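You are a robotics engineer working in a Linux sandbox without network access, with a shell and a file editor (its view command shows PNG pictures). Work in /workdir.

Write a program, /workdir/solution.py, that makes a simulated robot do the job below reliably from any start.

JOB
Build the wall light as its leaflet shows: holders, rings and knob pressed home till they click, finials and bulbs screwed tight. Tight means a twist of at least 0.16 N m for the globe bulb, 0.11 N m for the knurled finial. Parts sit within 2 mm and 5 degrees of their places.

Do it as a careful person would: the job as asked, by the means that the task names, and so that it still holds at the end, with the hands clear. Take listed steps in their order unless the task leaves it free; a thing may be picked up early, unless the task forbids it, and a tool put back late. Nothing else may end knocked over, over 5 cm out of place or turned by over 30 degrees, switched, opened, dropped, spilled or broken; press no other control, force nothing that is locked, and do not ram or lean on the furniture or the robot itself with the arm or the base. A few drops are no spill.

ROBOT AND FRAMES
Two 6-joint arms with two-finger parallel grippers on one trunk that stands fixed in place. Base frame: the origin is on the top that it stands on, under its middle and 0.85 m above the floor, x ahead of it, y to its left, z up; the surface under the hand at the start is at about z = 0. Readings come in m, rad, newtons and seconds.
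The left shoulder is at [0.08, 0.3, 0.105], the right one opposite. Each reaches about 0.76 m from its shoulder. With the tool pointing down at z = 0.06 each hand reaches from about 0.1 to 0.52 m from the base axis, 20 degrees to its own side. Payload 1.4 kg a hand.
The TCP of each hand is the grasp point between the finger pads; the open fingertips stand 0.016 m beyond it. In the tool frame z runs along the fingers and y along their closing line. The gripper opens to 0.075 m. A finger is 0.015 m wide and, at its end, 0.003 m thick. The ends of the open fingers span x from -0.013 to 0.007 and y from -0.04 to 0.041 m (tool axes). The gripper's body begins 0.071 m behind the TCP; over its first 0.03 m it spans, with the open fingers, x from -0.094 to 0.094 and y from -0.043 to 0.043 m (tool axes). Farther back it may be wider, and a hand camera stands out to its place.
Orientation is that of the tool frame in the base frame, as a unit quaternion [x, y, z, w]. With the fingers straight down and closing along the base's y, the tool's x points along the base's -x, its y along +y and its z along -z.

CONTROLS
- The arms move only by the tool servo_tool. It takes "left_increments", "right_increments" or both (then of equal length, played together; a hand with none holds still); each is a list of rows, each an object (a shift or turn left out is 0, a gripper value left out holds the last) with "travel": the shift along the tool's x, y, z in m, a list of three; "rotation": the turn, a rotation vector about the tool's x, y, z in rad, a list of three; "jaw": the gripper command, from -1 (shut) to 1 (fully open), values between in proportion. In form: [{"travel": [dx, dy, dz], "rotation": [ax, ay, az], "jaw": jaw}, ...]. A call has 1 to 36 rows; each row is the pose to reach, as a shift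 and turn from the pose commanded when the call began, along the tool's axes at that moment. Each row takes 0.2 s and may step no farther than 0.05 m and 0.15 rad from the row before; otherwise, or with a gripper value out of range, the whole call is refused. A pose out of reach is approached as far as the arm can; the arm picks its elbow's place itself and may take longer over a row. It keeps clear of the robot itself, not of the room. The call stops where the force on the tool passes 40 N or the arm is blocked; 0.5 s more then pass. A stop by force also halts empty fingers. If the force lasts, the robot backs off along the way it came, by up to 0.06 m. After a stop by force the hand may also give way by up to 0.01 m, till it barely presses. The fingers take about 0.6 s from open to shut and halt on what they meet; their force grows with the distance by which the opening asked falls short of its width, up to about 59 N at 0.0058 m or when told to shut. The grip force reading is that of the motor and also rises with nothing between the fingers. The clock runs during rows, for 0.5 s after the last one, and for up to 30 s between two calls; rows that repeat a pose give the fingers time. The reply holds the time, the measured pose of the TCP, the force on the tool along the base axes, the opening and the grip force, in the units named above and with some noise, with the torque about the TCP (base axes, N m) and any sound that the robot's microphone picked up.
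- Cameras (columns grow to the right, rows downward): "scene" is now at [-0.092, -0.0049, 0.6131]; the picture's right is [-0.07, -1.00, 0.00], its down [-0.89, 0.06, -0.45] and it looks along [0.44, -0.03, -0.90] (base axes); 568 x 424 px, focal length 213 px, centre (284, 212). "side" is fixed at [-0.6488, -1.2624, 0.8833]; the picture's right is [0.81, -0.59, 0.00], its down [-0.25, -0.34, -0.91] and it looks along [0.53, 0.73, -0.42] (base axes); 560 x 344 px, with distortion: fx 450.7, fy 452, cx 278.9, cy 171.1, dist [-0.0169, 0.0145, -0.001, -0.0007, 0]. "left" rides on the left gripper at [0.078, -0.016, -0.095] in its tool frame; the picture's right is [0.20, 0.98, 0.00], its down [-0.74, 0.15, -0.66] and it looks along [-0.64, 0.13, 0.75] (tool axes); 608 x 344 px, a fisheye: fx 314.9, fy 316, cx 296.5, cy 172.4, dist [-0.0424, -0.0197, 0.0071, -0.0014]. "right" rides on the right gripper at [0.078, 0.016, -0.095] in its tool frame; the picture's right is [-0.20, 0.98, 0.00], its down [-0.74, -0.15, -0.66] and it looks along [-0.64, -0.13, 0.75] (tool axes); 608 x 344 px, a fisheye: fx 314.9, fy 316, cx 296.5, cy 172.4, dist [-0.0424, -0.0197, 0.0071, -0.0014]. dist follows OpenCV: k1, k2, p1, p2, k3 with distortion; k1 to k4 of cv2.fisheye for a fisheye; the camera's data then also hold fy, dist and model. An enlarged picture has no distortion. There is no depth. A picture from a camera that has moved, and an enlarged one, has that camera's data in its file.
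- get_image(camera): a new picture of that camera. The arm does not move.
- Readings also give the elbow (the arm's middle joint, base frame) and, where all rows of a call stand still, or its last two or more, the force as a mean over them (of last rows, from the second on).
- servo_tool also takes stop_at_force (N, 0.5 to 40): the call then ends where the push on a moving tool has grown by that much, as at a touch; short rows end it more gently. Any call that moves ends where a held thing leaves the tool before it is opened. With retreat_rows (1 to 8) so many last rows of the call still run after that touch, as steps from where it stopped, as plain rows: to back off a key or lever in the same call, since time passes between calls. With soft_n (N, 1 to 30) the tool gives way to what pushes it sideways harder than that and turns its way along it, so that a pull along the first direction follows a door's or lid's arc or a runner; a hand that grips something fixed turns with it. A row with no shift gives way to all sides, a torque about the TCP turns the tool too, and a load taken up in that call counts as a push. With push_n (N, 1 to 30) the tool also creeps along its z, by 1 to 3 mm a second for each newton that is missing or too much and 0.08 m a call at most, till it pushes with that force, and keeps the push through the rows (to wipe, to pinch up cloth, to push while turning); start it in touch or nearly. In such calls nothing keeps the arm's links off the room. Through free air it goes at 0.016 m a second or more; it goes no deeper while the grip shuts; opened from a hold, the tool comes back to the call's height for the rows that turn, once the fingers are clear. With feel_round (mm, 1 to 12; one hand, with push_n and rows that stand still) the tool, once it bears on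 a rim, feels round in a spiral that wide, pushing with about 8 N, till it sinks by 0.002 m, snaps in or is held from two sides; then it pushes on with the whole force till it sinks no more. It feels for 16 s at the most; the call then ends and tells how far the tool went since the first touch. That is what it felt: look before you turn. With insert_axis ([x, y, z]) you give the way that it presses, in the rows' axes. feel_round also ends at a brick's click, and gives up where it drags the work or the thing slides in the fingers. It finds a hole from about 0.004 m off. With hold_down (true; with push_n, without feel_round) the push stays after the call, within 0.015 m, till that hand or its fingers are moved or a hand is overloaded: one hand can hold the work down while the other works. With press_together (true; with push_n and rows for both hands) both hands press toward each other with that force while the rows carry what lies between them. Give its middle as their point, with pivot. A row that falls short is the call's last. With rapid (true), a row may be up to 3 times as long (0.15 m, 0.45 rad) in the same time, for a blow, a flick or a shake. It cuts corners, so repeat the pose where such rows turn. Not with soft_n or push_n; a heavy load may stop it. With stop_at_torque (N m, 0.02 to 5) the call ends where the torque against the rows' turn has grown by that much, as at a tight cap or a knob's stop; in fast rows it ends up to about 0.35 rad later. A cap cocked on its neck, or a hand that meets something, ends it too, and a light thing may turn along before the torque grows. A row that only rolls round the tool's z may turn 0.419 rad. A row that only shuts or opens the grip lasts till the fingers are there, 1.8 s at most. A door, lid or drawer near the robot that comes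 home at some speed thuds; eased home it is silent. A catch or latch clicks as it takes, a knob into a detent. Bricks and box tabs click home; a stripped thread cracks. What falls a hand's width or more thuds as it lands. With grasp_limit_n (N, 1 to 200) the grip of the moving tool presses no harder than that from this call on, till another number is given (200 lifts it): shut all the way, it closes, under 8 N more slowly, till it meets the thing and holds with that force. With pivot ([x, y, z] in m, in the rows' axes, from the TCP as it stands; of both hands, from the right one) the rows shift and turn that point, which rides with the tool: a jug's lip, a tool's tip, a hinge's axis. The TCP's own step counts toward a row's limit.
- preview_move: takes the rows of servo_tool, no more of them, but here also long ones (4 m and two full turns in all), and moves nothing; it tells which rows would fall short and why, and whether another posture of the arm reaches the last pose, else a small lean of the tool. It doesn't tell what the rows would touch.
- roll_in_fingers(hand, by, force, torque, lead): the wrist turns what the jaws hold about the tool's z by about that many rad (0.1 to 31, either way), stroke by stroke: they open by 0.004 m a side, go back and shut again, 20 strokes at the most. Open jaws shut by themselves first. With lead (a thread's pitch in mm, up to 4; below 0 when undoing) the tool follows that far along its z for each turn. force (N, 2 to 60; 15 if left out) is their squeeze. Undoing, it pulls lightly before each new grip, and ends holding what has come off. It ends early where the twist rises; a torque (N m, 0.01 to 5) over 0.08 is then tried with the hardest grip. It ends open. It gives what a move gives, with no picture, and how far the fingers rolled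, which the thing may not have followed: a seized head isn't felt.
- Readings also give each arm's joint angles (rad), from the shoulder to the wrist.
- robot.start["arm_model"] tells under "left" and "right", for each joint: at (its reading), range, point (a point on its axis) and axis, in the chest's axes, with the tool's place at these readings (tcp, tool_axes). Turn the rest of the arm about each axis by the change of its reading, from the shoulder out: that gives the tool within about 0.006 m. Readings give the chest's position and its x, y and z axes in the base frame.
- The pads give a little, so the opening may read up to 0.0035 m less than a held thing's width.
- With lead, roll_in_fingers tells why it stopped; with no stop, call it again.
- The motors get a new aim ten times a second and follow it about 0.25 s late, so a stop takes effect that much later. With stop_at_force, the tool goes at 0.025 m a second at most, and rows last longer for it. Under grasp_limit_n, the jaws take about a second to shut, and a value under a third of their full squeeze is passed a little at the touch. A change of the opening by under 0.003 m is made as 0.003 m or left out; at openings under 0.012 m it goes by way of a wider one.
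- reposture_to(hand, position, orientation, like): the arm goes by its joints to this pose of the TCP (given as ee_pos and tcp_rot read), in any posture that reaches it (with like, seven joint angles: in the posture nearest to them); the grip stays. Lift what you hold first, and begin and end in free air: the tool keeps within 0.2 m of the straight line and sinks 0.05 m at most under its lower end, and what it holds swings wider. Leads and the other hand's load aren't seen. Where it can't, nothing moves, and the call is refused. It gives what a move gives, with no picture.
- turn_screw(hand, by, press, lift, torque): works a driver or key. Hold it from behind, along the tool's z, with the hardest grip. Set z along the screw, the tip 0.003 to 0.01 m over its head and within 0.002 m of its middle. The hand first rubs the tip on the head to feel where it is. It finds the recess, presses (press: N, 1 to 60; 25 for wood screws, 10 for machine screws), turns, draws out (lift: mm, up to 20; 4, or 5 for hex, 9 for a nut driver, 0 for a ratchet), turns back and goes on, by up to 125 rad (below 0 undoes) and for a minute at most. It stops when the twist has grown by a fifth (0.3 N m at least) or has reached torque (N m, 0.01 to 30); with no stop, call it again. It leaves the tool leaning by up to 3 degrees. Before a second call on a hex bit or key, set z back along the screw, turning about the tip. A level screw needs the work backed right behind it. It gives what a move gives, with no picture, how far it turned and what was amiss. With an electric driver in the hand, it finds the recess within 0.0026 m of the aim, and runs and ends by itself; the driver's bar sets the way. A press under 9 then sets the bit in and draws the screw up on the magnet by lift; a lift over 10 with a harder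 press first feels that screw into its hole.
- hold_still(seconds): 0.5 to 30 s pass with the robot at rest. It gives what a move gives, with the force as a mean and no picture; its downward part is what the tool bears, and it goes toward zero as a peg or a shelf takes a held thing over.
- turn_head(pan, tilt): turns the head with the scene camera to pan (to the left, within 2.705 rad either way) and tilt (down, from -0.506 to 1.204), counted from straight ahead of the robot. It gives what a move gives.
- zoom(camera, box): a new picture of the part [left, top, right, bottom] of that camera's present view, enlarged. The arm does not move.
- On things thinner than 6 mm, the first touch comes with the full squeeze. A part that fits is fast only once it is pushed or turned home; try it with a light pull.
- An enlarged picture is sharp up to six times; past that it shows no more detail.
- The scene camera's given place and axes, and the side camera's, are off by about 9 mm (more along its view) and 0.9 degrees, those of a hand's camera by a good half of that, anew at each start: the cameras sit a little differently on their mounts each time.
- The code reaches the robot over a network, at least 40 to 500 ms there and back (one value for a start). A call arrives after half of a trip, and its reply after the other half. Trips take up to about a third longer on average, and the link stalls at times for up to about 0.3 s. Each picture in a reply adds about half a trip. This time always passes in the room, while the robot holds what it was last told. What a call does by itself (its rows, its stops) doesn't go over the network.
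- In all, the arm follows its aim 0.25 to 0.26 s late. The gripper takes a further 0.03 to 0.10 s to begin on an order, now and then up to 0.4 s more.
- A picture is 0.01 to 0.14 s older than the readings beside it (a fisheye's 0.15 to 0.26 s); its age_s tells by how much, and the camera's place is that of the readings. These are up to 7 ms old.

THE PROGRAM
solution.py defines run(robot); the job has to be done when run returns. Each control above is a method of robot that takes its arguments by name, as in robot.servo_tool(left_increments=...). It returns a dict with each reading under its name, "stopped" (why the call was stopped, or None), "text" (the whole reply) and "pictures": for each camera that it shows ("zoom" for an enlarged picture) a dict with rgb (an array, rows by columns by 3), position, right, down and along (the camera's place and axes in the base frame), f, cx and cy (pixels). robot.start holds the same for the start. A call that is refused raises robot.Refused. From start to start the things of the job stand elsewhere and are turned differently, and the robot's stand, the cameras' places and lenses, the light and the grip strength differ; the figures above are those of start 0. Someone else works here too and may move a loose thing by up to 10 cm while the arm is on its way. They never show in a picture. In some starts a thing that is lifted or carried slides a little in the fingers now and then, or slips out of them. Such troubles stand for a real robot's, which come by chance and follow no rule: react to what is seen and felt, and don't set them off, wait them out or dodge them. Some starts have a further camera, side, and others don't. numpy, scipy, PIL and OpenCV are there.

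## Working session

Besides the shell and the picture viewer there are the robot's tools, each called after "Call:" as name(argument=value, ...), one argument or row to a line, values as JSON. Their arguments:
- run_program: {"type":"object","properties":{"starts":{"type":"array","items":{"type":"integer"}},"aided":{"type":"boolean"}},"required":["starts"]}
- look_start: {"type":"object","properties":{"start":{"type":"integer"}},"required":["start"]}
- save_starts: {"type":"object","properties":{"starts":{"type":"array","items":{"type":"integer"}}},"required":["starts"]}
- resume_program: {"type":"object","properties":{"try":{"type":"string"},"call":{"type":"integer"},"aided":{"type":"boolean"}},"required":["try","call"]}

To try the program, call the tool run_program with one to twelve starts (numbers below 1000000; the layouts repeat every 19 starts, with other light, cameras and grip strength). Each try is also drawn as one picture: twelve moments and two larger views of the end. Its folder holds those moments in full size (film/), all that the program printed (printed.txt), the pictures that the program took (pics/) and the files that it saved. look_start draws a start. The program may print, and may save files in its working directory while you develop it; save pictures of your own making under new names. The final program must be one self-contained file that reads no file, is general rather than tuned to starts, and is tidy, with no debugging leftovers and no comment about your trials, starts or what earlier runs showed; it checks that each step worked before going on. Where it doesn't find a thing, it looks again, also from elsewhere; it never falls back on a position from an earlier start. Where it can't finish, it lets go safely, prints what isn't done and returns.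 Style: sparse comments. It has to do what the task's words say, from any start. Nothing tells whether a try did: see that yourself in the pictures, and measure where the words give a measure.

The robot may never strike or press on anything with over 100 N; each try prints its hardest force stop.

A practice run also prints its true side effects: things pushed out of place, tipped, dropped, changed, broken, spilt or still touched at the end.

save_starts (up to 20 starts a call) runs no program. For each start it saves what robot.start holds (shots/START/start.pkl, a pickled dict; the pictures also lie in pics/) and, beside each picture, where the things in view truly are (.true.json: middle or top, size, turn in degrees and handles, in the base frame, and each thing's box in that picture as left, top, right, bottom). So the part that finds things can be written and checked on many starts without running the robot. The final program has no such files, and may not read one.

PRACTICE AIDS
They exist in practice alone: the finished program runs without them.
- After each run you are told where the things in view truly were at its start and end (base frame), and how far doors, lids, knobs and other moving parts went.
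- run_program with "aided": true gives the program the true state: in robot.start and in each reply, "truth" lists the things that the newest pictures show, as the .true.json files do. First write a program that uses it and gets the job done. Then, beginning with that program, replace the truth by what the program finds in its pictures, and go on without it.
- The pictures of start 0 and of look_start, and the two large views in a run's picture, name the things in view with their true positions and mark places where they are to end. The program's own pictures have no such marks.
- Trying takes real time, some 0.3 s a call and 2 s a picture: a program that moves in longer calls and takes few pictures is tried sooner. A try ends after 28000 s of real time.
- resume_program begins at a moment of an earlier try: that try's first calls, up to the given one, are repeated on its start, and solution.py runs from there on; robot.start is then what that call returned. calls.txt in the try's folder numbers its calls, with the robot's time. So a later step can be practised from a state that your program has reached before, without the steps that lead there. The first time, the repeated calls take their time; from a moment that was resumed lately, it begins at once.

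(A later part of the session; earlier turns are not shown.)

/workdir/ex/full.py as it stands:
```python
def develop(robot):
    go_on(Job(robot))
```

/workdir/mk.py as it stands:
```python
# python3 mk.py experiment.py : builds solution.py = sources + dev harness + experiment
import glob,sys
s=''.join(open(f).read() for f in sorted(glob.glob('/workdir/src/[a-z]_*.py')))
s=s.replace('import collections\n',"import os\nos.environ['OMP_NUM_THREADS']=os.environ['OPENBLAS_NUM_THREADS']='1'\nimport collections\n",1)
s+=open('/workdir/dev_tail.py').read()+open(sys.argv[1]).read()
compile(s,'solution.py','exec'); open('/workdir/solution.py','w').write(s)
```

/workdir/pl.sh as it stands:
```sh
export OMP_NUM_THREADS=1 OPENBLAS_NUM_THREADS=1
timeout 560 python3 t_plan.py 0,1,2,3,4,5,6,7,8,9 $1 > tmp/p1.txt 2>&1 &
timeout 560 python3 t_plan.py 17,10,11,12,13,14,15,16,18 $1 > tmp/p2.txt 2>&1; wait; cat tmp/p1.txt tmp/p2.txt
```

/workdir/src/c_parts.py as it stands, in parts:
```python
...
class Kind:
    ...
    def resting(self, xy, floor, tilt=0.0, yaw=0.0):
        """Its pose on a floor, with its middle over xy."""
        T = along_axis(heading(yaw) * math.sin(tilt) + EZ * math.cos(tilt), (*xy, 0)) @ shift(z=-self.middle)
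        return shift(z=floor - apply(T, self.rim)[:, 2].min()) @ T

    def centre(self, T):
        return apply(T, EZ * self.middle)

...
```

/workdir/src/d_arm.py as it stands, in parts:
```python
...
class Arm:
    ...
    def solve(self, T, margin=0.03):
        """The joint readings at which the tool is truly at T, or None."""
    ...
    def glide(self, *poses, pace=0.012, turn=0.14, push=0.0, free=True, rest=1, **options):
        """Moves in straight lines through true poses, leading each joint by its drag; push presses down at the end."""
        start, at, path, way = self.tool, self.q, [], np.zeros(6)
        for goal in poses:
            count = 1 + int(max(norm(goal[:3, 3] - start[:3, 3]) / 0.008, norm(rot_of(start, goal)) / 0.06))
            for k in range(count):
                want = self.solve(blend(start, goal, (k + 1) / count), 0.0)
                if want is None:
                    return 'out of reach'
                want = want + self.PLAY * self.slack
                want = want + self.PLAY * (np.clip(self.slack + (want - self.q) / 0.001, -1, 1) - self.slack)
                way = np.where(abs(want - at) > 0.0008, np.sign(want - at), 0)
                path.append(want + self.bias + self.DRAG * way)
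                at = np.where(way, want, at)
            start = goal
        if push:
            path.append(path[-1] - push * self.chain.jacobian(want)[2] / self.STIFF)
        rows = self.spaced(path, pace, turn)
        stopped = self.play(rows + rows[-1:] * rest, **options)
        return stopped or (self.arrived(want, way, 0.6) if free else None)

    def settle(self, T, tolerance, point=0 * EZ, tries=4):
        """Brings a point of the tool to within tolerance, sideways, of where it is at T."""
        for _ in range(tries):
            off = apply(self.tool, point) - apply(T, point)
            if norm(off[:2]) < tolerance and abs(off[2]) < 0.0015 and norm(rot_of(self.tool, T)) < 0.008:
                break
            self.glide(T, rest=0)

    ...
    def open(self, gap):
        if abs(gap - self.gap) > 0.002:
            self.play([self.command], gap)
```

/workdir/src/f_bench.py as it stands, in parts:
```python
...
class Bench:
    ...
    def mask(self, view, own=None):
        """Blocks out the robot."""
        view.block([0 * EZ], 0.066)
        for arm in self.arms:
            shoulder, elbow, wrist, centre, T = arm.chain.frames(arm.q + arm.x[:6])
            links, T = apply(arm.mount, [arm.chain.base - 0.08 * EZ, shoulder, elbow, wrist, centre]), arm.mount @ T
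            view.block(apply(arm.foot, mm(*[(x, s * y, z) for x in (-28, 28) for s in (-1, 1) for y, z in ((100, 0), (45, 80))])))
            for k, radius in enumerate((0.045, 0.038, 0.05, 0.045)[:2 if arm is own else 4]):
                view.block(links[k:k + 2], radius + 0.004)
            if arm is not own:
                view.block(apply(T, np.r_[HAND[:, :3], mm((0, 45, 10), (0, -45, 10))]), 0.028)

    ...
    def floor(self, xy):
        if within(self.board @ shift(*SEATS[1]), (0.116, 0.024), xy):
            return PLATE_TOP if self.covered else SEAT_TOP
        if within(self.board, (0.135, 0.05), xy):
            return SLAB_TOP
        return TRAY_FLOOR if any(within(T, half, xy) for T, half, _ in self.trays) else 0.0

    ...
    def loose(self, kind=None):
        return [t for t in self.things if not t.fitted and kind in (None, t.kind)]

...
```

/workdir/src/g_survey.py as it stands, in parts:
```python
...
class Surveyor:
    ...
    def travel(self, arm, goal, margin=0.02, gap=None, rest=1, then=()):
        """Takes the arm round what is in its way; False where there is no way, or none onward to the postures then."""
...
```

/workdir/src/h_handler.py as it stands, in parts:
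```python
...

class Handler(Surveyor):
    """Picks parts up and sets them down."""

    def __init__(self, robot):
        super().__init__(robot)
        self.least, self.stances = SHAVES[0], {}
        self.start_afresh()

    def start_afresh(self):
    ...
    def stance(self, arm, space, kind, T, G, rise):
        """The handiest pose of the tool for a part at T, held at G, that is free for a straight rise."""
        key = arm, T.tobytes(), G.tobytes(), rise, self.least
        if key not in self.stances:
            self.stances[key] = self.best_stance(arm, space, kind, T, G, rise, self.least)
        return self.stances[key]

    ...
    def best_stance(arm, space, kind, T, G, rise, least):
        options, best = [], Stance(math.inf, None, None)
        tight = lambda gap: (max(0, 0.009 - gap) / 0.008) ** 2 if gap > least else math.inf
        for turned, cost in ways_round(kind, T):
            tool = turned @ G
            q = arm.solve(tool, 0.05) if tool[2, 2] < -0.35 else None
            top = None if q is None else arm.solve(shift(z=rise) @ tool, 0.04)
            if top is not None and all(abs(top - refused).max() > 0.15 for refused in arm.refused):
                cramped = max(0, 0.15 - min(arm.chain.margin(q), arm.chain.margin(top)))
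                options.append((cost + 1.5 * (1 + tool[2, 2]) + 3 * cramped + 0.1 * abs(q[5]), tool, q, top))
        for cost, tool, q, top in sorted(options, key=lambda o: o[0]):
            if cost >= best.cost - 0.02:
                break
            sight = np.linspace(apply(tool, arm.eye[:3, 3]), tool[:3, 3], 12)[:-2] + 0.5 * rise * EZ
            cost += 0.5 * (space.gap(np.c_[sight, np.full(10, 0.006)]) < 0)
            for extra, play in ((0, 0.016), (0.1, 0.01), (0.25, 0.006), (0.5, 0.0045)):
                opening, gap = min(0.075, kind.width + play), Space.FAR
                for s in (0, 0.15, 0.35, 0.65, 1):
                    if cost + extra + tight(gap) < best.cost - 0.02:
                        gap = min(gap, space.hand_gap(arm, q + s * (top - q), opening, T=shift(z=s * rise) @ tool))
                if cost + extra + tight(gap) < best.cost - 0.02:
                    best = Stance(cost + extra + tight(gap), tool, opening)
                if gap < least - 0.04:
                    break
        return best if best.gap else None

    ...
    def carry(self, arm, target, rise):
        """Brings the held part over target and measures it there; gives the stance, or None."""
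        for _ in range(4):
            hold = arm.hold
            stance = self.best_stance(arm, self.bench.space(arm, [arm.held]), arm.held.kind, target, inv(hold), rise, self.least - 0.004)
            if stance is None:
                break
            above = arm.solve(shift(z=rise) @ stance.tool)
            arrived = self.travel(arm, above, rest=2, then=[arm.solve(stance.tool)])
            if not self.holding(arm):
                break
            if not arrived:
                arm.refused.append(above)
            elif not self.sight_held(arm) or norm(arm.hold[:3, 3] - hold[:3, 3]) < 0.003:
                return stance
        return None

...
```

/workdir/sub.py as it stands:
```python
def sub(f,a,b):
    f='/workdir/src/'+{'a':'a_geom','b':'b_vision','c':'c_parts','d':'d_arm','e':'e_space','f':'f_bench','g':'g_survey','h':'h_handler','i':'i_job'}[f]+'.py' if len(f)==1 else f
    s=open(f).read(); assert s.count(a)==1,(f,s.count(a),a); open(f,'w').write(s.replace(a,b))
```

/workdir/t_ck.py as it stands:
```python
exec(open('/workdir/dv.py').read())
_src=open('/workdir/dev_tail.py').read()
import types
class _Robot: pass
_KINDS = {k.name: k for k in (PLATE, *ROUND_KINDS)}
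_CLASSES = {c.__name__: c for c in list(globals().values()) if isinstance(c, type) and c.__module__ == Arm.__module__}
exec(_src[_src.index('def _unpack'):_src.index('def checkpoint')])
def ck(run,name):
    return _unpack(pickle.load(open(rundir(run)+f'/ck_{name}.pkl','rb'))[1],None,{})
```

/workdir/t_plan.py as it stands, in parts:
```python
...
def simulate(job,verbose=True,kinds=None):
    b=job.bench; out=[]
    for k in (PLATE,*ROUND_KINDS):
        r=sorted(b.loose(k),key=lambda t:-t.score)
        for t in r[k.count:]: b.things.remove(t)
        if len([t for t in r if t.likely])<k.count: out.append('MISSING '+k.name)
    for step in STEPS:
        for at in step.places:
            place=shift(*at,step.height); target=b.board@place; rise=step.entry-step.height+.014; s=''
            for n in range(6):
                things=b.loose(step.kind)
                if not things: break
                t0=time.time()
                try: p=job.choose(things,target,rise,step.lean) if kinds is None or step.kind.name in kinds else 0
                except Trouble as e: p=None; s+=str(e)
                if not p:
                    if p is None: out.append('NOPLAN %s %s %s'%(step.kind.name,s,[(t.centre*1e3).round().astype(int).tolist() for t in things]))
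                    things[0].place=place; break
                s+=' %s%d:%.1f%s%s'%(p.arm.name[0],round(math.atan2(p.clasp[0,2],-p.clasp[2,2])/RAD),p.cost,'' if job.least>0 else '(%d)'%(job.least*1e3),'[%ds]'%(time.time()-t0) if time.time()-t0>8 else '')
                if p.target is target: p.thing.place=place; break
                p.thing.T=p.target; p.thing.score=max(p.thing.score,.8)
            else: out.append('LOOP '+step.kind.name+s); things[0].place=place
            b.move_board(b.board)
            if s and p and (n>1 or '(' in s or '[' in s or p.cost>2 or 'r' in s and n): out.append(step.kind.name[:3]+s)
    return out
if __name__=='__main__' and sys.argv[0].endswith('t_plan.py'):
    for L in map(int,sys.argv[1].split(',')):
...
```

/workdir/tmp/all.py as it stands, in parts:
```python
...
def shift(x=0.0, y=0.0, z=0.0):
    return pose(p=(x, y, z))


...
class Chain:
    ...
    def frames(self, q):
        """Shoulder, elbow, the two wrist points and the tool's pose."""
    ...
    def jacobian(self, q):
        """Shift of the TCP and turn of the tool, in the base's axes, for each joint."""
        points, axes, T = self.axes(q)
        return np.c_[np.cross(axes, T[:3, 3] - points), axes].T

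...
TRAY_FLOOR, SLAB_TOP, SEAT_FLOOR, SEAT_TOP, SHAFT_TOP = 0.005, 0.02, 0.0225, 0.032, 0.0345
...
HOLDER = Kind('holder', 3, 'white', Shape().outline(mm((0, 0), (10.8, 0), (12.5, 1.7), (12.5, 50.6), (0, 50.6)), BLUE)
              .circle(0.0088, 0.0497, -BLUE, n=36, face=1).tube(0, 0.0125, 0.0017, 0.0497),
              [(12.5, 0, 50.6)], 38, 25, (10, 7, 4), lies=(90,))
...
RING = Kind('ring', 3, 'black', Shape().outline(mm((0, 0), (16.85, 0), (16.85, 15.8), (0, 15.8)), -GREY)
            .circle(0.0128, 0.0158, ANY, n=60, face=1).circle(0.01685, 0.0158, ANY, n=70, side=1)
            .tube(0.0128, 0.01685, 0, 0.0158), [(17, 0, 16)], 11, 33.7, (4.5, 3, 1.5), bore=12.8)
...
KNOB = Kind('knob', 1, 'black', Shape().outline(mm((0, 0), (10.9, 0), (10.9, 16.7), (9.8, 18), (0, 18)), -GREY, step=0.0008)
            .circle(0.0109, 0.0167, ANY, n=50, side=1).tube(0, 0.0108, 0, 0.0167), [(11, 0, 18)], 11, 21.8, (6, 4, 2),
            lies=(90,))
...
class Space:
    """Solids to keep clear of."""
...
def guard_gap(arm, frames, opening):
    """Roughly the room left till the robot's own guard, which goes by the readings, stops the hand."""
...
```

View /workdir/tmp/a.png

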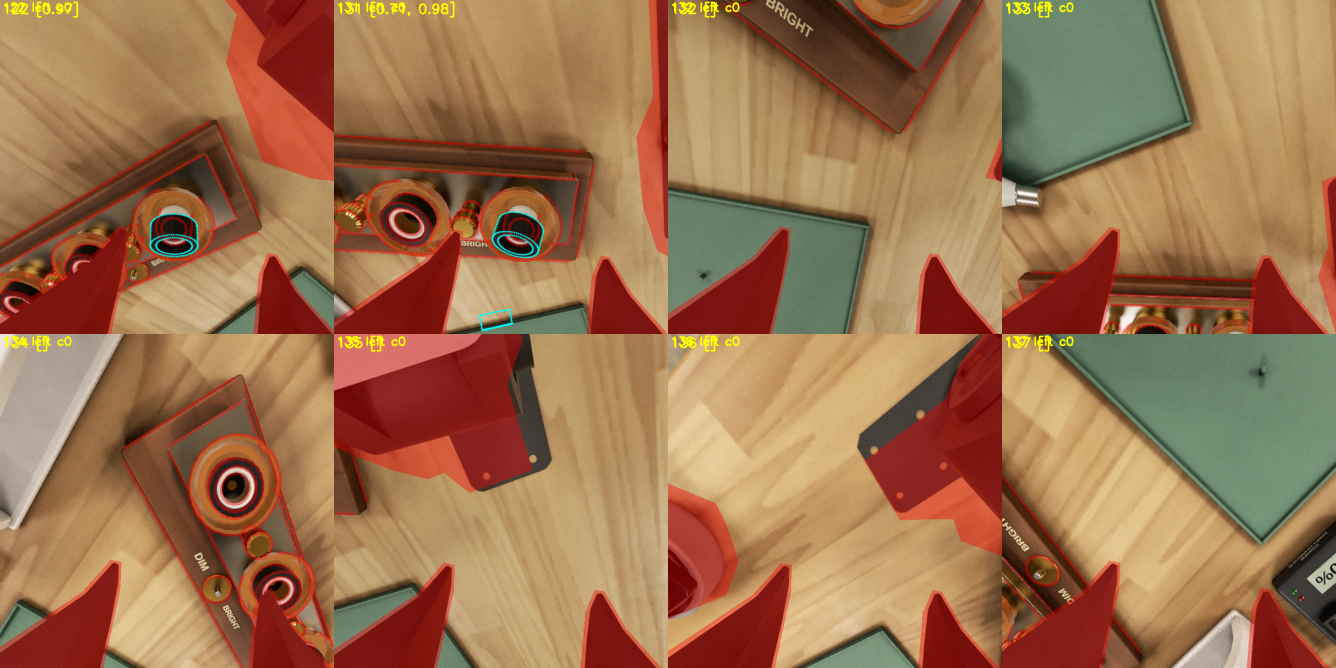

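```bash
cd /workdir && python3 - <<'E'
exec(open('sub.py').read())
sub('f','''for x in (-28, 28) for s in (-1, 1) for y, z in ((100, 0), (45, 80))''','''for x in (-38, 38) for s in (-1, 1) for y, z in ((116, 0), (45, 80))''')
sub('d','''            path.append(path[-1] - push * self.chain.jacobian(want)[2] / self.STIFF)''','''            path.append(path[-1] + self.pressing(want, push))''')
sub('d','''    def settle(self''','''    def pressing(self, q, force):
        """How far beyond q the joints are to be commanded to press down with this force."""
        return -force * self.chain.jacobian(q)[2] / self.STIFF

    def settle(self''')
sub('h','''class Handler(Surveyor):''','''def deepest(arm, q, kind, T):
    """The posture that is commanded to bring a part to T: beyond q where it is pressed home there."""
    return q + arm.pressing(q, 28) if kind in (HOLDER, RING, KNOB) and T[2, 3] > SLAB_TOP else q


class Handler(Surveyor):''')
sub('h','''            for extra, play in ((0, 0.016), (0.1, 0.01), (0.25, 0.006), (0.5, 0.0045)):
                opening, gap = min(0.075, kind.width + play), Space.FAR
''','''            room = guard_gap(arm, arm.chain.frames(deepest(arm, q, kind, T)), kind.width)
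            for extra, play in ((0, 0.016), (0.1, 0.01), (0.25, 0.006), (0.5, 0.0045)):
                opening, gap = min(0.075, kind.width + play), room
''')
sub('h','''            above = arm.solve(shift(z=rise) @ stance.tool)
            arrived = self.travel(arm, above, rest=2, then=[arm.solve(stance.tool)])''','''            above = arm.solve(shift(z=rise) @ stance.tool)
            arrived = self.travel(arm, above, rest=2, then=[deepest(arm, arm.solve(stance.tool), arm.held.kind, target)])''')
sub('t_plan.py',"r=sorted(b.loose(k),key=lambda t:-t.score)","r=sorted(b.loose(k),key=lambda t:-t.score)\n        if k is KNOB: r[0].T=KNOB.resting(r[0].centre[:2],b.floor(r[0].centre[:2]))")
E
bash pl.sh knob,ring
```

```text
L0 13s 
L1 11s 
L2 10s 
L3 10s 
L4 11s rin l12:2.0
L5 11s rin r18:2.2 | kno l42:2.6
L6 9s 
L7 10s 
L8 11s 
L9 10s rin l18:2.0 | rin l24:2.2
L17 13s 
L10 11s kno l-24:2.7
L11 11s rin l24:2.3
L12 11s rin l24:2.4
L13 9s MISSING finial | rin r24:2.3
L14 10s 
L15 13s rin r18:2.1 | rin r18:2.2 | kno l-18:2.2
L16 9s kno l-24:2.9
L18 10s 
```

```bash
cd /workdir && python3 mk.py ex/full.py && df -h /workdir | tail -1 && du -sh runs && python3 - <<'E'
import ast,builtins
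src=open('/workdir/solution.py').read(); t=ast.parse(src)
names={n.id for n in ast.walk(t) if isinstance(n,ast.Name) and isinstance(n.ctx,ast.Store)}|{n.name for n in ast.walk(t) if isinstance(n,(ast.FunctionDef,ast.ClassDef))}|{a.arg for n in ast.walk(t) if isinstance(n,ast.arguments) for a in n.args+n.kwonlyargs+[x for x in (n.vararg,n.kwarg) if x]}|{(a.asname or a.name) for n in ast.walk(t) if isinstance(n,(ast.Import,ast.ImportFrom)) for a in n.names}|set(dir(builtins))
print({n.id for n in ast.walk(t) if isinstance(n,ast.Name)}-names)
attrs={n.attr for n in ast.walk(t) if isinstance(n,ast.Attribute) and isinstance(n.ctx,ast.Store)}|{n.name for n in ast.walk(t) if isinstance(n,ast.FunctionDef)}
print({n.attr for n in ast.walk(t) if isinstance(n,ast.Attribute) and isinstance(n.value,ast.Name) and n.value.id in('self','bench','arm','thing')}-attrs)
E
```

```text
/dev/vda        252G  5.1G   77G   7% /
3.5G	runs
set()
{'USUAL', 'DOUBT', 'DRAG', 'WRIST', 'CRANK', 'FAR', 'FORE_RISE', 'OFFSET', 'FORE', 'STIFF', 'TOOL', 'UPPER', 'PLAY'}
```

Call:
run_program(
  starts=[48,49,50,51,52,53,54,55,56,57],
)

```text
start 48: the program ran to its end; ended at 2091 s after 1121 calls; force stops 0; side effects: none; picture: runs/034_start48/film.png
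truly, at the start (base frame, m): light backboard middle [0.319, 0.288, 0.027], turned -92.0 degrees; rosette middle [0.305, 0.505, 0.011], turned -90.0 degrees; amber shade middle [0.238, 0.076, 0.012], turned -90.0 degrees; rosette middle [0.305, 0.583, 0.011], turned -90.0 degrees; amber shade middle [0.257, -0.011, 0.012], turned 93.0 degrees; rosette middle [0.323, 0.679, 0.011], turned 16.0 degrees; amber shade middle [0.238, -0.1, 0.012], turned -90.0 degrees; cover plate middle [0.408, 0.59, 0.013], turned -90.0 degrees; lamp holder middle [0.148, 0.458, 0.013], turned -126.0 degrees; shade ring middle [0.325, 0.066, 0.013], turned -43.0 degrees; globe bulb middle [0.44, 0.107, 0.023], turned 63.0 degrees; lamp holder middle [0.124, 0.533, 0.013], turned -54.0 degrees; shade ring middle [0.318, -0.004, 0.013], turned -90.0 degrees; globe bulb middle [0.396, -0.008, 0.042], turned -90.0 degrees; lamp holder middle [0.177, 0.632, 0.013], turned 89.0 degrees; shade ring middle [0.318, -0.084, 0.013], turned -90.0 degrees
truly, at the end (base frame, m): light backboard middle [0.319, 0.288, 0.027], turned -92.0 degrees; rosette middle [0.332, 0.288, 0.05], turned 166.0 degrees; amber shade middle [0.334, 0.368, 0.063], turned 12.0 degrees; rosette middle [0.334, 0.368, 0.05], turned -92.0 degrees; amber shade middle [0.332, 0.288, 0.063], turned 38.0 degrees; rosette middle [0.33, 0.208, 0.05], turned -47.0 degrees; amber shade middle [0.329, 0.208, 0.063], turned -45.0 degrees; cover plate middle [0.332, 0.287, 0.036], turned 88.0 degrees; lamp holder middle [0.33, 0.208, 0.048], turned -116.0 degrees; shade ring middle [0.334, 0.368, 0.067], turned 75.0 degrees; globe bulb middle [0.329, 0.208, 0.092], turned -85.0 degrees; lamp holder middle [0.334, 0.368, 0.048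], turned -167.0 degrees; shade ring middle [0.332, 0.288, 0.067], turned 41.0 degrees; globe bulb middle [0.334, 0.368, 0.092], turned -143.0 degrees; lamp holder middle [0.332, 0.288, 0.048], turned 93.0 degrees; shade ring middle [0.329, 0.208, 0.067], turned 42.0 degrees
left: []

start 49: the program ran to its end; ended at 2723 s after 1211 calls; force stops 0; side effects: none; picture: runs/034_start49/film.png
truly, at the start (base frame, m): light backboard middle [0.283, 0.189, 0.027], turned 37.0 degrees; rosette middle [0.305, 0.405, 0.011], turned -90.0 degrees; amber shade middle [0.238, -0.024, 0.012], turned -90.0 degrees; rosette middle [0.305, 0.483, 0.011], turned -90.0 degrees; amber shade middle [0.243, -0.125, 0.012], turned -5.0 degrees; rosette middle [0.305, 0.561, 0.011], turned -90.0 degrees; amber shade middle [0.238, -0.2, 0.012], turned -90.0 degrees; cover plate middle [0.408, 0.49, 0.013], turned -90.0 degrees; lamp holder middle [0.106, 0.531, 0.013], turned -166.0 degrees; shade ring middle [0.318, -0.024, 0.013], turned -90.0 degrees; globe bulb middle [0.377, -0.002, 0.028], turned -86.0 degrees; lamp holder middle [0.077, 0.599, 0.013], turned -41.0 degrees; shade ring middle [0.311, -0.118, 0.013], turned 96.0 degrees; globe bulb middle [0.396, -0.108, 0.042], turned -90.0 degrees; lamp holder middle [0.235, 0.518, 0.031], turned -90.0 degrees; shade ring middle [0.318, -0.184, 0.013], turned -90.0 degrees
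truly, at the end (base frame, m): light backboard middle [0.283, 0.189, 0.027], turned 37.0 degrees; rosette middle [0.276, 0.199, 0.05], turned -67.0 degrees; amber shade middle [0.212, 0.15, 0.063], turned -24.0 degrees; rosette middle [0.339, 0.247, 0.05], turned -82.0 degrees; amber shade middle [0.274, 0.2, 0.063], turned -42.0 degrees; rosette middle [0.213, 0.151, 0.05], turned -97.0 degrees; amber shade middle [0.339, 0.248, 0.063], turned -6.0 degrees; cover plate middle [0.275, 0.2, 0.036], turned -143.0 degrees; lamp holder middle [0.275, 0.199, 0.048], turned 167.0 degrees; shade ring middle [0.212, 0.151, 0.067], turned -8.0 degrees; globe bulb middle [0.339, 0.248, 0.092], turned 65.0 degrees; lamp holder middle [0.339, 0.248, 0.048], turned 86.0 degrees; shade ring middle [0.275, 0.199, 0.067], turned 134.0 degrees; globe bulb middle [0.212, 0.151, 0.092], turned -45.0 degrees; lamp holder middle [0.212, 0.151, 0.048], turned 173.0 degrees; shade ring middle [0.339, 0.248, 0.067], turned -52.0 degrees
left: []

start 50: the program ran to its end; ended at 605 s after 320 calls; force stops 1, the hardest at 40 N; side effects: none; picture: runs/034_start50/film.png
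truly, at the start (base frame, m): light backboard middle [0.292, 0.292, 0.027], turned 54.0 degrees; rosette middle [0.305, 0.505, 0.011], turned -90.0 degrees; amber shade middle [0.238, 0.076, 0.012], turned -90.0 degrees; rosette middle [0.295, 0.593, 0.011], turned -65.0 degrees; amber shade middle [0.238, -0.012, 0.012], turned -90.0 degrees; rosette middle [0.259, 0.684, 0.011], turned -149.0 degrees; amber shade middle [0.238, -0.1, 0.012], turned -90.0 degrees; cover plate middle [0.408, 0.59, 0.013], turned -90.0 degrees; lamp holder middle [0.073, 0.531, 0.013], turned -28.0 degrees; shade ring middle [0.316, 0.077, 0.013], turned -88.0 degrees; globe bulb middle [0.356, 0.083, 0.025], turned 146.0 degrees; lamp holder middle [0.174, 0.561, 0.012], turned 163.0 degrees; shade ring middle [0.306, 0.018, 0.013], turned 9.0 degrees; globe bulb middle [0.423, -0.017, 0.027], turned 77.0 degrees; lamp holder middle [0.242, 0.635, 0.017], turned 57.0 degrees; shade ring middle [0.323, -0.07, 0.013], turned 147.0 degrees
truly, at the end (base frame, m): light backboard middle [0.292, 0.292, 0.027], turned 54.0 degrees; rosette middle [0.305, 0.505, 0.011], turned -90.0 degrees; amber shade middle [0.238, 0.076, 0.012], turned -90.0 degrees; rosette middle [0.295, 0.593, 0.011], turned -65.0 degrees; amber shade middle [0.238, -0.012, 0.012], turned -90.0 degrees; rosette middle [0.259, 0.684, 0.011], turned -149.0 degrees; amber shade middle [0.238, -0.1, 0.012], turned -90.0 degrees; cover plate middle [0.282, 0.3, 0.06], turned -126.0 degrees; lamp holder middle [0.234, 0.235, 0.048], turned 155.0 degrees; shade ring middle [0.316, 0.077, 0.013], turned -88.0 degrees; globe bulb middle [0.356, 0.083, 0.025], turned 146.0 degrees; lamp holder middle [0.33, 0.365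, 0.048], turned -159.0 degrees; shade ring middle [0.306, 0.018, 0.013], turned 9.0 degrees; globe bulb middle [0.423, -0.017, 0.027], turned 77.0 degrees; lamp holder middle [0.282, 0.3, 0.048], turned -3.0 degrees; shade ring middle [0.323, -0.07, 0.013], turned 147.0 degrees
no plate is to be found
left: ['1 x plate', '2 x finial', '3 x rosette', '3 x shade', '3 x ring', '3 x bulb', '1 x knob']

start 51: the program ran to its end; ended at 1226 s after 626 calls; force stops 0; side effects: none; picture: runs/034_start51/film.png
truly, at the start (base frame, m): light backboard middle [0.274, 0.208, 0.027], turned 159.0 degrees; rosette middle [0.305, 0.405, 0.011], turned -90.0 degrees; amber shade middle [0.238, -0.024, 0.012], turned -90.0 degrees; rosette middle [0.305, 0.483, 0.011], turned -90.0 degrees; amber shade middle [0.238, -0.112, 0.012], turned -90.0 degrees; rosette middle [0.235, 0.475, 0.011], turned -160.0 degrees; amber shade middle [0.238, -0.2, 0.012], turned -90.0 degrees; cover plate middle [0.408, 0.49, 0.013], turned -90.0 degrees; lamp holder middle [0.096, 0.455, 0.012], turned 166.0 degrees; shade ring middle [0.31, -0.032, 0.013], turned -31.0 degrees; globe bulb middle [0.396, -0.024, 0.042], turned -90.0 degrees; lamp holder middle [0.23, 0.573, 0.018], turned -51.0 degrees; shade ring middle [0.308, -0.091, 0.013], turned -10.0 degrees; globe bulb middle [0.426, -0.112, 0.024], turned 61.0 degrees; lamp holder middle [0.137, 0.55, 0.013], turned -144.0 degrees; shade ring middle [0.318, -0.184, 0.013], turned -90.0 degrees
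truly, at the end (base frame, m): light backboard middle [0.274, 0.208, 0.027], turned 159.0 degrees; rosette middle [0.305, 0.405, 0.011], turned -90.0 degrees; amber shade middle [0.238, -0.024, 0.012], turned -90.0 degrees; rosette middle [0.305, 0.483, 0.011], turned -90.0 degrees; amber shade middle [0.238, -0.112, 0.012], turned -90.0 degrees; rosette middle [0.235, 0.475, 0.011], turned -160.0 degrees; amber shade middle [0.238, -0.2, 0.012], turned -90.0 degrees; cover plate middle [0.27, 0.195, 0.036], turned 159.0 degrees; lamp holder middle [0.195, 0.224, 0.048], turned 101.0 degrees; shade ring middle [0.31, -0.032, 0.013], turned -31.0 degrees; globe bulb middle [0.396, -0.024, 0.042], turned -90.0 degrees; lamp holder middle [0.345, 0.167, 0.048], turned -113.0 degrees; shade ring middle [0.308, -0.091, 0.013], turned -10.0 degrees; globe bulb middle [0.426, -0.112, 0.024], turned 61.0 degrees; lamp holder middle [0.269, 0.196, 0.048], turned 155.0 degrees; shade ring middle [0.318, -0.184, 0.013], turned -90.0 degrees
no finial is to be found
left: ['1 x finial', '3 x rosette', '3 x shade', '3 x ring', '3 x bulb', '1 x knob']

start 52: the program ran to its end; ended at 749 s after 400 calls; force stops 0; side effects: none; picture: runs/034_start52/film.png
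truly, at the start (base frame, m): light backboard middle [0.309, 0.187, 0.027], turned 149.0 degrees; rosette middle [0.292, 0.408, 0.011], turned -168.0 degrees; amber shade middle [0.253, -0.005, 0.012], turned 10.0 degrees; rosette middle [0.317, 0.486, 0.011], turned -63.0 degrees; amber shade middle [0.245, -0.084, 0.012], turned -87.0 degrees; rosette middle [0.305, 0.561, 0.011], turned -90.0 degrees; amber shade middle [0.249, -0.172, 0.012], turned -87.0 degrees; cover plate middle [0.408, 0.49, 0.013], turned -90.0 degrees; lamp holder middle [0.138, 0.474, 0.013], turned 100.0 degrees; shade ring middle [0.321, 0.007, 0.013], turned -87.0 degrees; globe bulb middle [0.412, 0.037, 0.024], turned 121.0 degrees; lamp holder middle [0.147, 0.547, 0.013], turned 12.0 degrees; shade ring middle [0.317, -0.084, 0.013], turned -14.0 degrees; globe bulb middle [0.403, -0.073, 0.042], turned -87.0 degrees; lamp holder middle [0.15, 0.392, 0.013], turned -55.0 degrees; shade ring middle [0.318, -0.157, 0.013], turned -135.0 degrees
truly, at the end (base frame, m): light backboard middle [0.31, 0.188, 0.027], turned 149.0 degrees; rosette middle [0.292, 0.408, 0.011], turned -168.0 degrees; amber shade middle [0.253, -0.005, 0.012], turned 10.0 degrees; rosette middle [0.317, 0.486, 0.011], turned -63.0 degrees; amber shade middle [0.245, -0.084, 0.012], turned -87.0 degrees; rosette middle [0.305, 0.561, 0.011], turned -90.0 degrees; amber shade middle [0.249, -0.172, 0.012], turned -87.0 degrees; cover plate middle [0.408, 0.49, 0.013], turned -90.0 degrees; lamp holder middle [0.303, 0.177, 0.048], turned -121.0 degrees; shade ring middle [0.321, 0.007, 0.013], turned -87.0 degrees; globe bulb middle [0.412, 0.037, 0.024], turned 121.0 degrees; lamp holder middle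 [0.372, 0.135, 0.048], turned 128.0 degrees; shade ring middle [0.317, -0.084, 0.013], turned -14.0 degrees; globe bulb middle [0.403, -0.073, 0.042], turned -87.0 degrees; lamp holder middle [0.235, 0.218, 0.048], turned 124.0 degrees; shade ring middle [0.318, -0.157, 0.013], turned -135.0 degrees
the holder will not go home
left: ['1 x holder', '1 x plate', '2 x finial', '3 x rosette', '3 x shade', '3 x ring', '3 x bulb', '1 x knob']

start 53: the program ran to its end; ended at 446 s after 185 calls; force stops 0; side effects: none; picture: runs/034_start53/film.png
truly, at the start (base frame, m): light backboard middle [0.31, 0.053, 0.027], turned -8.0 degrees; rosette middle [0.28, 0.249, 0.011], turned 179.0 degrees; amber shade middle [0.241, -0.156, 0.012], turned -88.0 degrees; rosette middle [0.241, 0.38, 0.011], turned 59.0 degrees; amber shade middle [0.245, -0.244, 0.012], turned -88.0 degrees; rosette middle [0.322, 0.346, 0.011], turned 104.0 degrees; amber shade middle [0.249, -0.332, 0.012], turned -88.0 degrees; cover plate middle [0.408, 0.34, 0.013], turned -90.0 degrees; lamp holder middle [0.178, 0.205, 0.013], turned -78.0 degrees; shade ring middle [0.33, -0.134, 0.013], turned 32.0 degrees; globe bulb middle [0.399, -0.149, 0.042], turned -88.0 degrees; lamp holder middle [0.235, 0.308, 0.031], turned -90.0 degrees; shade ring middle [0.345, -0.201, 0.013], turned -90.0 degrees; globe bulb middle [0.403, -0.233, 0.042], turned -88.0 degrees; lamp holder middle [0.113, 0.482, 0.012], turned -27.0 degrees; shade ring middle [0.345, -0.322, 0.013], turned 137.0 degrees
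truly, at the end (base frame, m): light backboard middle [0.31, 0.053, 0.027], turned -8.0 degrees; rosette middle [0.28, 0.249, 0.011], turned 179.0 degrees; amber shade middle [0.241, -0.156, 0.012], turned -88.0 degrees; rosette middle [0.241, 0.38, 0.011], turned 59.0 degrees; amber shade middle [0.245, -0.244, 0.012], turned -88.0 degrees; rosette middle [0.322, 0.346, 0.011], turned 104.0 degrees; amber shade middle [0.249, -0.332, 0.012], turned -88.0 degrees; cover plate middle [0.408, 0.34, 0.013], turned -90.0 degrees; lamp holder middle [0.178, 0.205, 0.013], turned -78.0 degrees; shade ring middle [0.33, -0.134, 0.013], turned 32.0 degrees; globe bulb middle [0.399, -0.149, 0.042], turned -88.0 degrees; lamp holder middle [0.232, 0.077, 0.048], turned -144.0 degrees; shade ring middle [0.345, -0.201, 0.013], turned -90.0 degrees; globe bulb middle [0.403, -0.233, 0.042], turned -88.0 degrees; lamp holder middle [0.258, 0.442, 0.017], turned 69.0 degrees; shade ring middle [0.345, -0.322, 0.013], turned 137.0 degrees
the holder will not go home
left: ['2 x holder', '1 x plate', '2 x finial', '3 x rosette', '3 x shade', '3 x ring', '3 x bulb', '1 x knob']

start 54: the program ran to its end; ended at 1361 s after 588 calls; force stops 0; side effects: none; picture: runs/034_start54/film.png
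truly, at the start (base frame, m): light backboard middle [0.348, 0.301, 0.027], turned -89.0 degrees; rosette middle [0.304, 0.486, 0.011], turned -48.0 degrees; amber shade middle [0.238, 0.076, 0.012], turned -90.0 degrees; rosette middle [0.305, 0.583, 0.011], turned -90.0 degrees; amber shade middle [0.238, -0.012, 0.012], turned -90.0 degrees; rosette middle [0.321, 0.688, 0.011], turned -47.0 degrees; amber shade middle [0.238, -0.1, 0.012], turned -90.0 degrees; cover plate middle [0.408, 0.59, 0.013], turned -90.0 degrees; lamp holder middle [0.103, 0.478, 0.013], turned -54.0 degrees; shade ring middle [0.317, 0.1, 0.013], turned -45.0 degrees; globe bulb middle [0.396, 0.076, 0.042], turned -90.0 degrees; lamp holder middle [0.085, 0.642, 0.013], turned 18.0 degrees; shade ring middle [0.336, 0.011, 0.013], turned -12.0 degrees; globe bulb middle [0.434, -0.035, 0.024], turned -95.0 degrees; lamp holder middle [0.135, 0.55, 0.013], turned -156.0 degrees; shade ring middle [0.331, -0.056, 0.013], turned 39.0 degrees
truly, at the end (base frame, m): light backboard middle [0.348, 0.301, 0.027], turned -89.0 degrees; rosette middle [0.361, 0.301, 0.05], turned 148.0 degrees; amber shade middle [0.359, 0.38, 0.063], turned -1.0 degrees; rosette middle [0.36, 0.382, 0.05], turned -90.0 degrees; amber shade middle [0.361, 0.301, 0.063], turned -90.0 degrees; rosette middle [0.363, 0.221, 0.05], turned -31.0 degrees; amber shade middle [0.363, 0.22, 0.067], turned -45.0 degrees; cover plate middle [0.36, 0.3, 0.036], turned 91.0 degrees; lamp holder middle [0.361, 0.301, 0.048], turned -179.0 degrees; shade ring middle [0.317, 0.1, 0.013], turned -45.0 degrees; globe bulb middle [0.396, 0.076, 0.042], turned -90.0 degrees; lamp holder middle [0.36, 0.381, 0.048],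 turned -164.0 degrees; shade ring middle [0.336, 0.011, 0.013], turned -12.0 degrees; globe bulb middle [0.437, -0.033, 0.024], turned -79.0 degrees; lamp holder middle [0.362, 0.221, 0.048], turned 171.0 degrees; shade ring middle [0.331, -0.056, 0.013], turned 39.0 degrees
no shade is to be found
left: ['1 x shade', '3 x ring', '3 x bulb', '1 x knob']

start 55: the program ran to its end; ended at 796 s after 375 calls; force stops 0; side effects: none; picture: runs/034_start55/film.png
truly, at the start (base frame, m): light backboard middle [0.308, 0.086, 0.027], turned -60.0 degrees; rosette middle [0.326, 0.29, 0.011], turned 142.0 degrees; amber shade middle [0.238, -0.124, 0.012], turned -90.0 degrees; rosette middle [0.24, 0.431, 0.011], turned 117.0 degrees; amber shade middle [0.238, -0.212, 0.012], turned -90.0 degrees; rosette middle [0.332, 0.443, 0.011], turned -4.0 degrees; amber shade middle [0.238, -0.3, 0.012], turned -90.0 degrees; cover plate middle [0.408, 0.39, 0.013], turned -90.0 degrees; lamp holder middle [0.082, 0.436, 0.012], turned 152.0 degrees; shade ring middle [0.326, -0.133, 0.013], turned 71.0 degrees; globe bulb middle [0.396, -0.124, 0.042], turned -90.0 degrees; lamp holder middle [0.138, 0.283, 0.012], turned -18.0 degrees; shade ring middle [0.301, -0.19, 0.013], turned 167.0 degrees; globe bulb middle [0.437, -0.221, 0.024], turned 3.0 degrees; lamp holder middle [0.078, 0.516, 0.013], turned 8.0 degrees; shade ring middle [0.312, -0.309, 0.013], turned 23.0 degrees
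truly, at the end (base frame, m): light backboard middle [0.308, 0.086, 0.027], turned -60.0 degrees; rosette middle [0.326, 0.29, 0.011], turned 142.0 degrees; amber shade middle [0.238, -0.124, 0.012], turned -90.0 degrees; rosette middle [0.24, 0.431, 0.011], turned 117.0 degrees; amber shade middle [0.238, -0.212, 0.012], turned -90.0 degrees; rosette middle [0.332, 0.443, 0.011], turned -4.0 degrees; amber shade middle [0.238, -0.3, 0.012], turned -90.0 degrees; cover plate middle [0.318, 0.092, 0.06], turned 119.0 degrees; lamp holder middle [0.319, 0.092, 0.048], turned -11.0 degrees; shade ring middle [0.326, -0.133, 0.013], turned 71.0 degrees; globe bulb middle [0.396, -0.124, 0.042], turned -90.0 degrees; lamp holder middle [0.357, 0.022, 0.048], turned -90.0 degrees; shade ring middle [0.301, -0.19, 0.013], turned 167.0 degrees; globe bulb middle [0.437, -0.221, 0.024], turned 3.0 degrees; lamp holder middle [0.279, 0.162, 0.048], turned 144.0 degrees; shade ring middle [0.312, -0.309, 0.013], turned 23.0 degrees
no plate is to be found
left: ['1 x plate', '2 x finial', '3 x rosette', '3 x shade', '3 x ring', '3 x bulb', '1 x knob']

start 56: the program ran to its end; ended at 853 s after 461 calls; force stops 0; side effects: none; picture: runs/034_start56/film.png
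truly, at the start (base frame, m): light backboard middle [0.286, 0.313, 0.027], turned -156.0 degrees; rosette middle [0.305, 0.505, 0.011], turned -90.0 degrees; amber shade middle [0.243, 0.1, 0.012], turned -92.0 degrees; rosette middle [0.305, 0.583, 0.011], turned -90.0 degrees; amber shade middle [0.24, 0.012, 0.012], turned -92.0 degrees; rosette middle [0.305, 0.661, 0.011], turned -90.0 degrees; amber shade middle [0.237, -0.076, 0.012], turned -92.0 degrees; cover plate middle [0.408, 0.59, 0.013], turned -90.0 degrees; lamp holder middle [0.166, 0.593, 0.013], turned -95.0 degrees; shade ring middle [0.32, 0.122, 0.013], turned -80.0 degrees; globe bulb middle [0.401, 0.095, 0.042], turned -92.0 degrees; lamp holder middle [0.069, 0.669, 0.013], turned 110.0 degrees; shade ring middle [0.336, 0.039, 0.013], turned 116.0 degrees; globe bulb middle [0.398, 0.011, 0.042], turned -92.0 degrees; lamp holder middle [0.099, 0.53, 0.013], turned 52.0 degrees; shade ring middle [0.306, -0.046, 0.013], turned -156.0 degrees
truly, at the end (base frame, m): light backboard middle [0.286, 0.312, 0.027], turned -156.0 degrees; rosette middle [0.305, 0.505, 0.011], turned -90.0 degrees; amber shade middle [0.243, 0.1, 0.012], turned -92.0 degrees; rosette middle [0.305, 0.583, 0.011], turned -90.0 degrees; amber shade middle [0.24, 0.012, 0.012], turned -92.0 degrees; rosette middle [0.305, 0.661, 0.011], turned -90.0 degrees; amber shade middle [0.237, -0.076, 0.012], turned -92.0 degrees; cover plate middle [0.291, 0.301, 0.044], turned -156.0 degrees; lamp holder middle [0.219, 0.268, 0.048], turned 94.0 degrees; shade ring middle [0.32, 0.122, 0.013], turned -80.0 degrees; globe bulb middle [0.401, 0.095, 0.042], turned -92.0 degrees; lamp holder middle [0.364, 0.333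, 0.048], turned 112.0 degrees; shade ring middle [0.336, 0.039, 0.013], turned 116.0 degrees; globe bulb middle [0.398, 0.011, 0.042], turned -92.0 degrees; lamp holder middle [0.291, 0.301, 0.048], turned 83.0 degrees; shade ring middle [0.306, -0.046, 0.013], turned -156.0 degrees
no plate is to be found
left: ['1 x plate', '2 x finial', '3 x rosette', '3 x shade', '3 x ring', '3 x bulb', '1 x knob']

start 57: the program ran to its end; ended at 2619 s after 1458 calls; force stops 0; side effects: none; picture: runs/034_start57/film.png
truly, at the start (base frame, m): light backboard middle [0.351, -0.002, 0.027], turned -78.0 degrees; rosette middle [0.328, 0.198, 0.011], turned 145.0 degrees; amber shade middle [0.238, -0.224, 0.012], turned -90.0 degrees; rosette middle [0.305, 0.297, 0.011], turned 105.0 degrees; amber shade middle [0.238, -0.312, 0.012], turned -90.0 degrees; rosette middle [0.236, 0.198, 0.011], turned -114.0 degrees; amber shade middle [0.238, -0.4, 0.012], turned -90.0 degrees; cover plate middle [0.408, 0.29, 0.013], turned -90.0 degrees; lamp holder middle [0.09, 0.153, 0.013], turned 66.0 degrees; shade ring middle [0.312, -0.231, 0.013], turned -163.0 degrees; globe bulb middle [0.428, -0.226, 0.024], turned 28.0 degrees; lamp holder middle [0.158, 0.361, 0.013], turned 125.0 degrees; shade ring middle [0.337, -0.3, 0.013], turned -175.0 degrees; globe bulb middle [0.396, -0.308, 0.042], turned -90.0 degrees; lamp holder middle [0.235, 0.318, 0.031], turned -90.0 degrees; shade ring middle [0.323, -0.409, 0.013], turned 26.0 degrees
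truly, at the end (base frame, m): light backboard middle [0.35, -0.002, 0.027], turned -78.0 degrees; rosette middle [0.363, 0.001, 0.05], turned 114.0 degrees; amber shade middle [0.346, 0.079, 0.063], turned -78.0 degrees; rosette middle [0.346, 0.079, 0.05], turned 27.0 degrees; amber shade middle [0.363, 0.001, 0.063], turned -137.0 degrees; rosette middle [0.379, -0.078, 0.05], turned -118.0 degrees; amber shade middle [0.379, -0.078, 0.063], turned -92.0 degrees; cover plate middle [0.362, 0.0, 0.036], turned -78.0 degrees; lamp holder middle [0.362, 0.001, 0.048], turned 29.0 degrees; shade ring middle [0.346, 0.079, 0.067], turned -122.0 degrees; globe bulb middle [0.362, 0.001, 0.092], turned -133.0 degrees; lamp holder middle [0.379, -0.078, 0.048], turned 141.0 degrees; shade ring middle [0.379, -0.078, 0.067], turned -134.0 degrees; globe bulb middle [0.346, 0.079, 0.092], turned -26.0 degrees; lamp holder middle [0.346, 0.079, 0.048], turned -138.0 degrees; shade ring middle [0.362, 0.001, 0.067], turned -22.0 degrees
the bulb will not go home
left: ['1 x bulb', '1 x knob']
```

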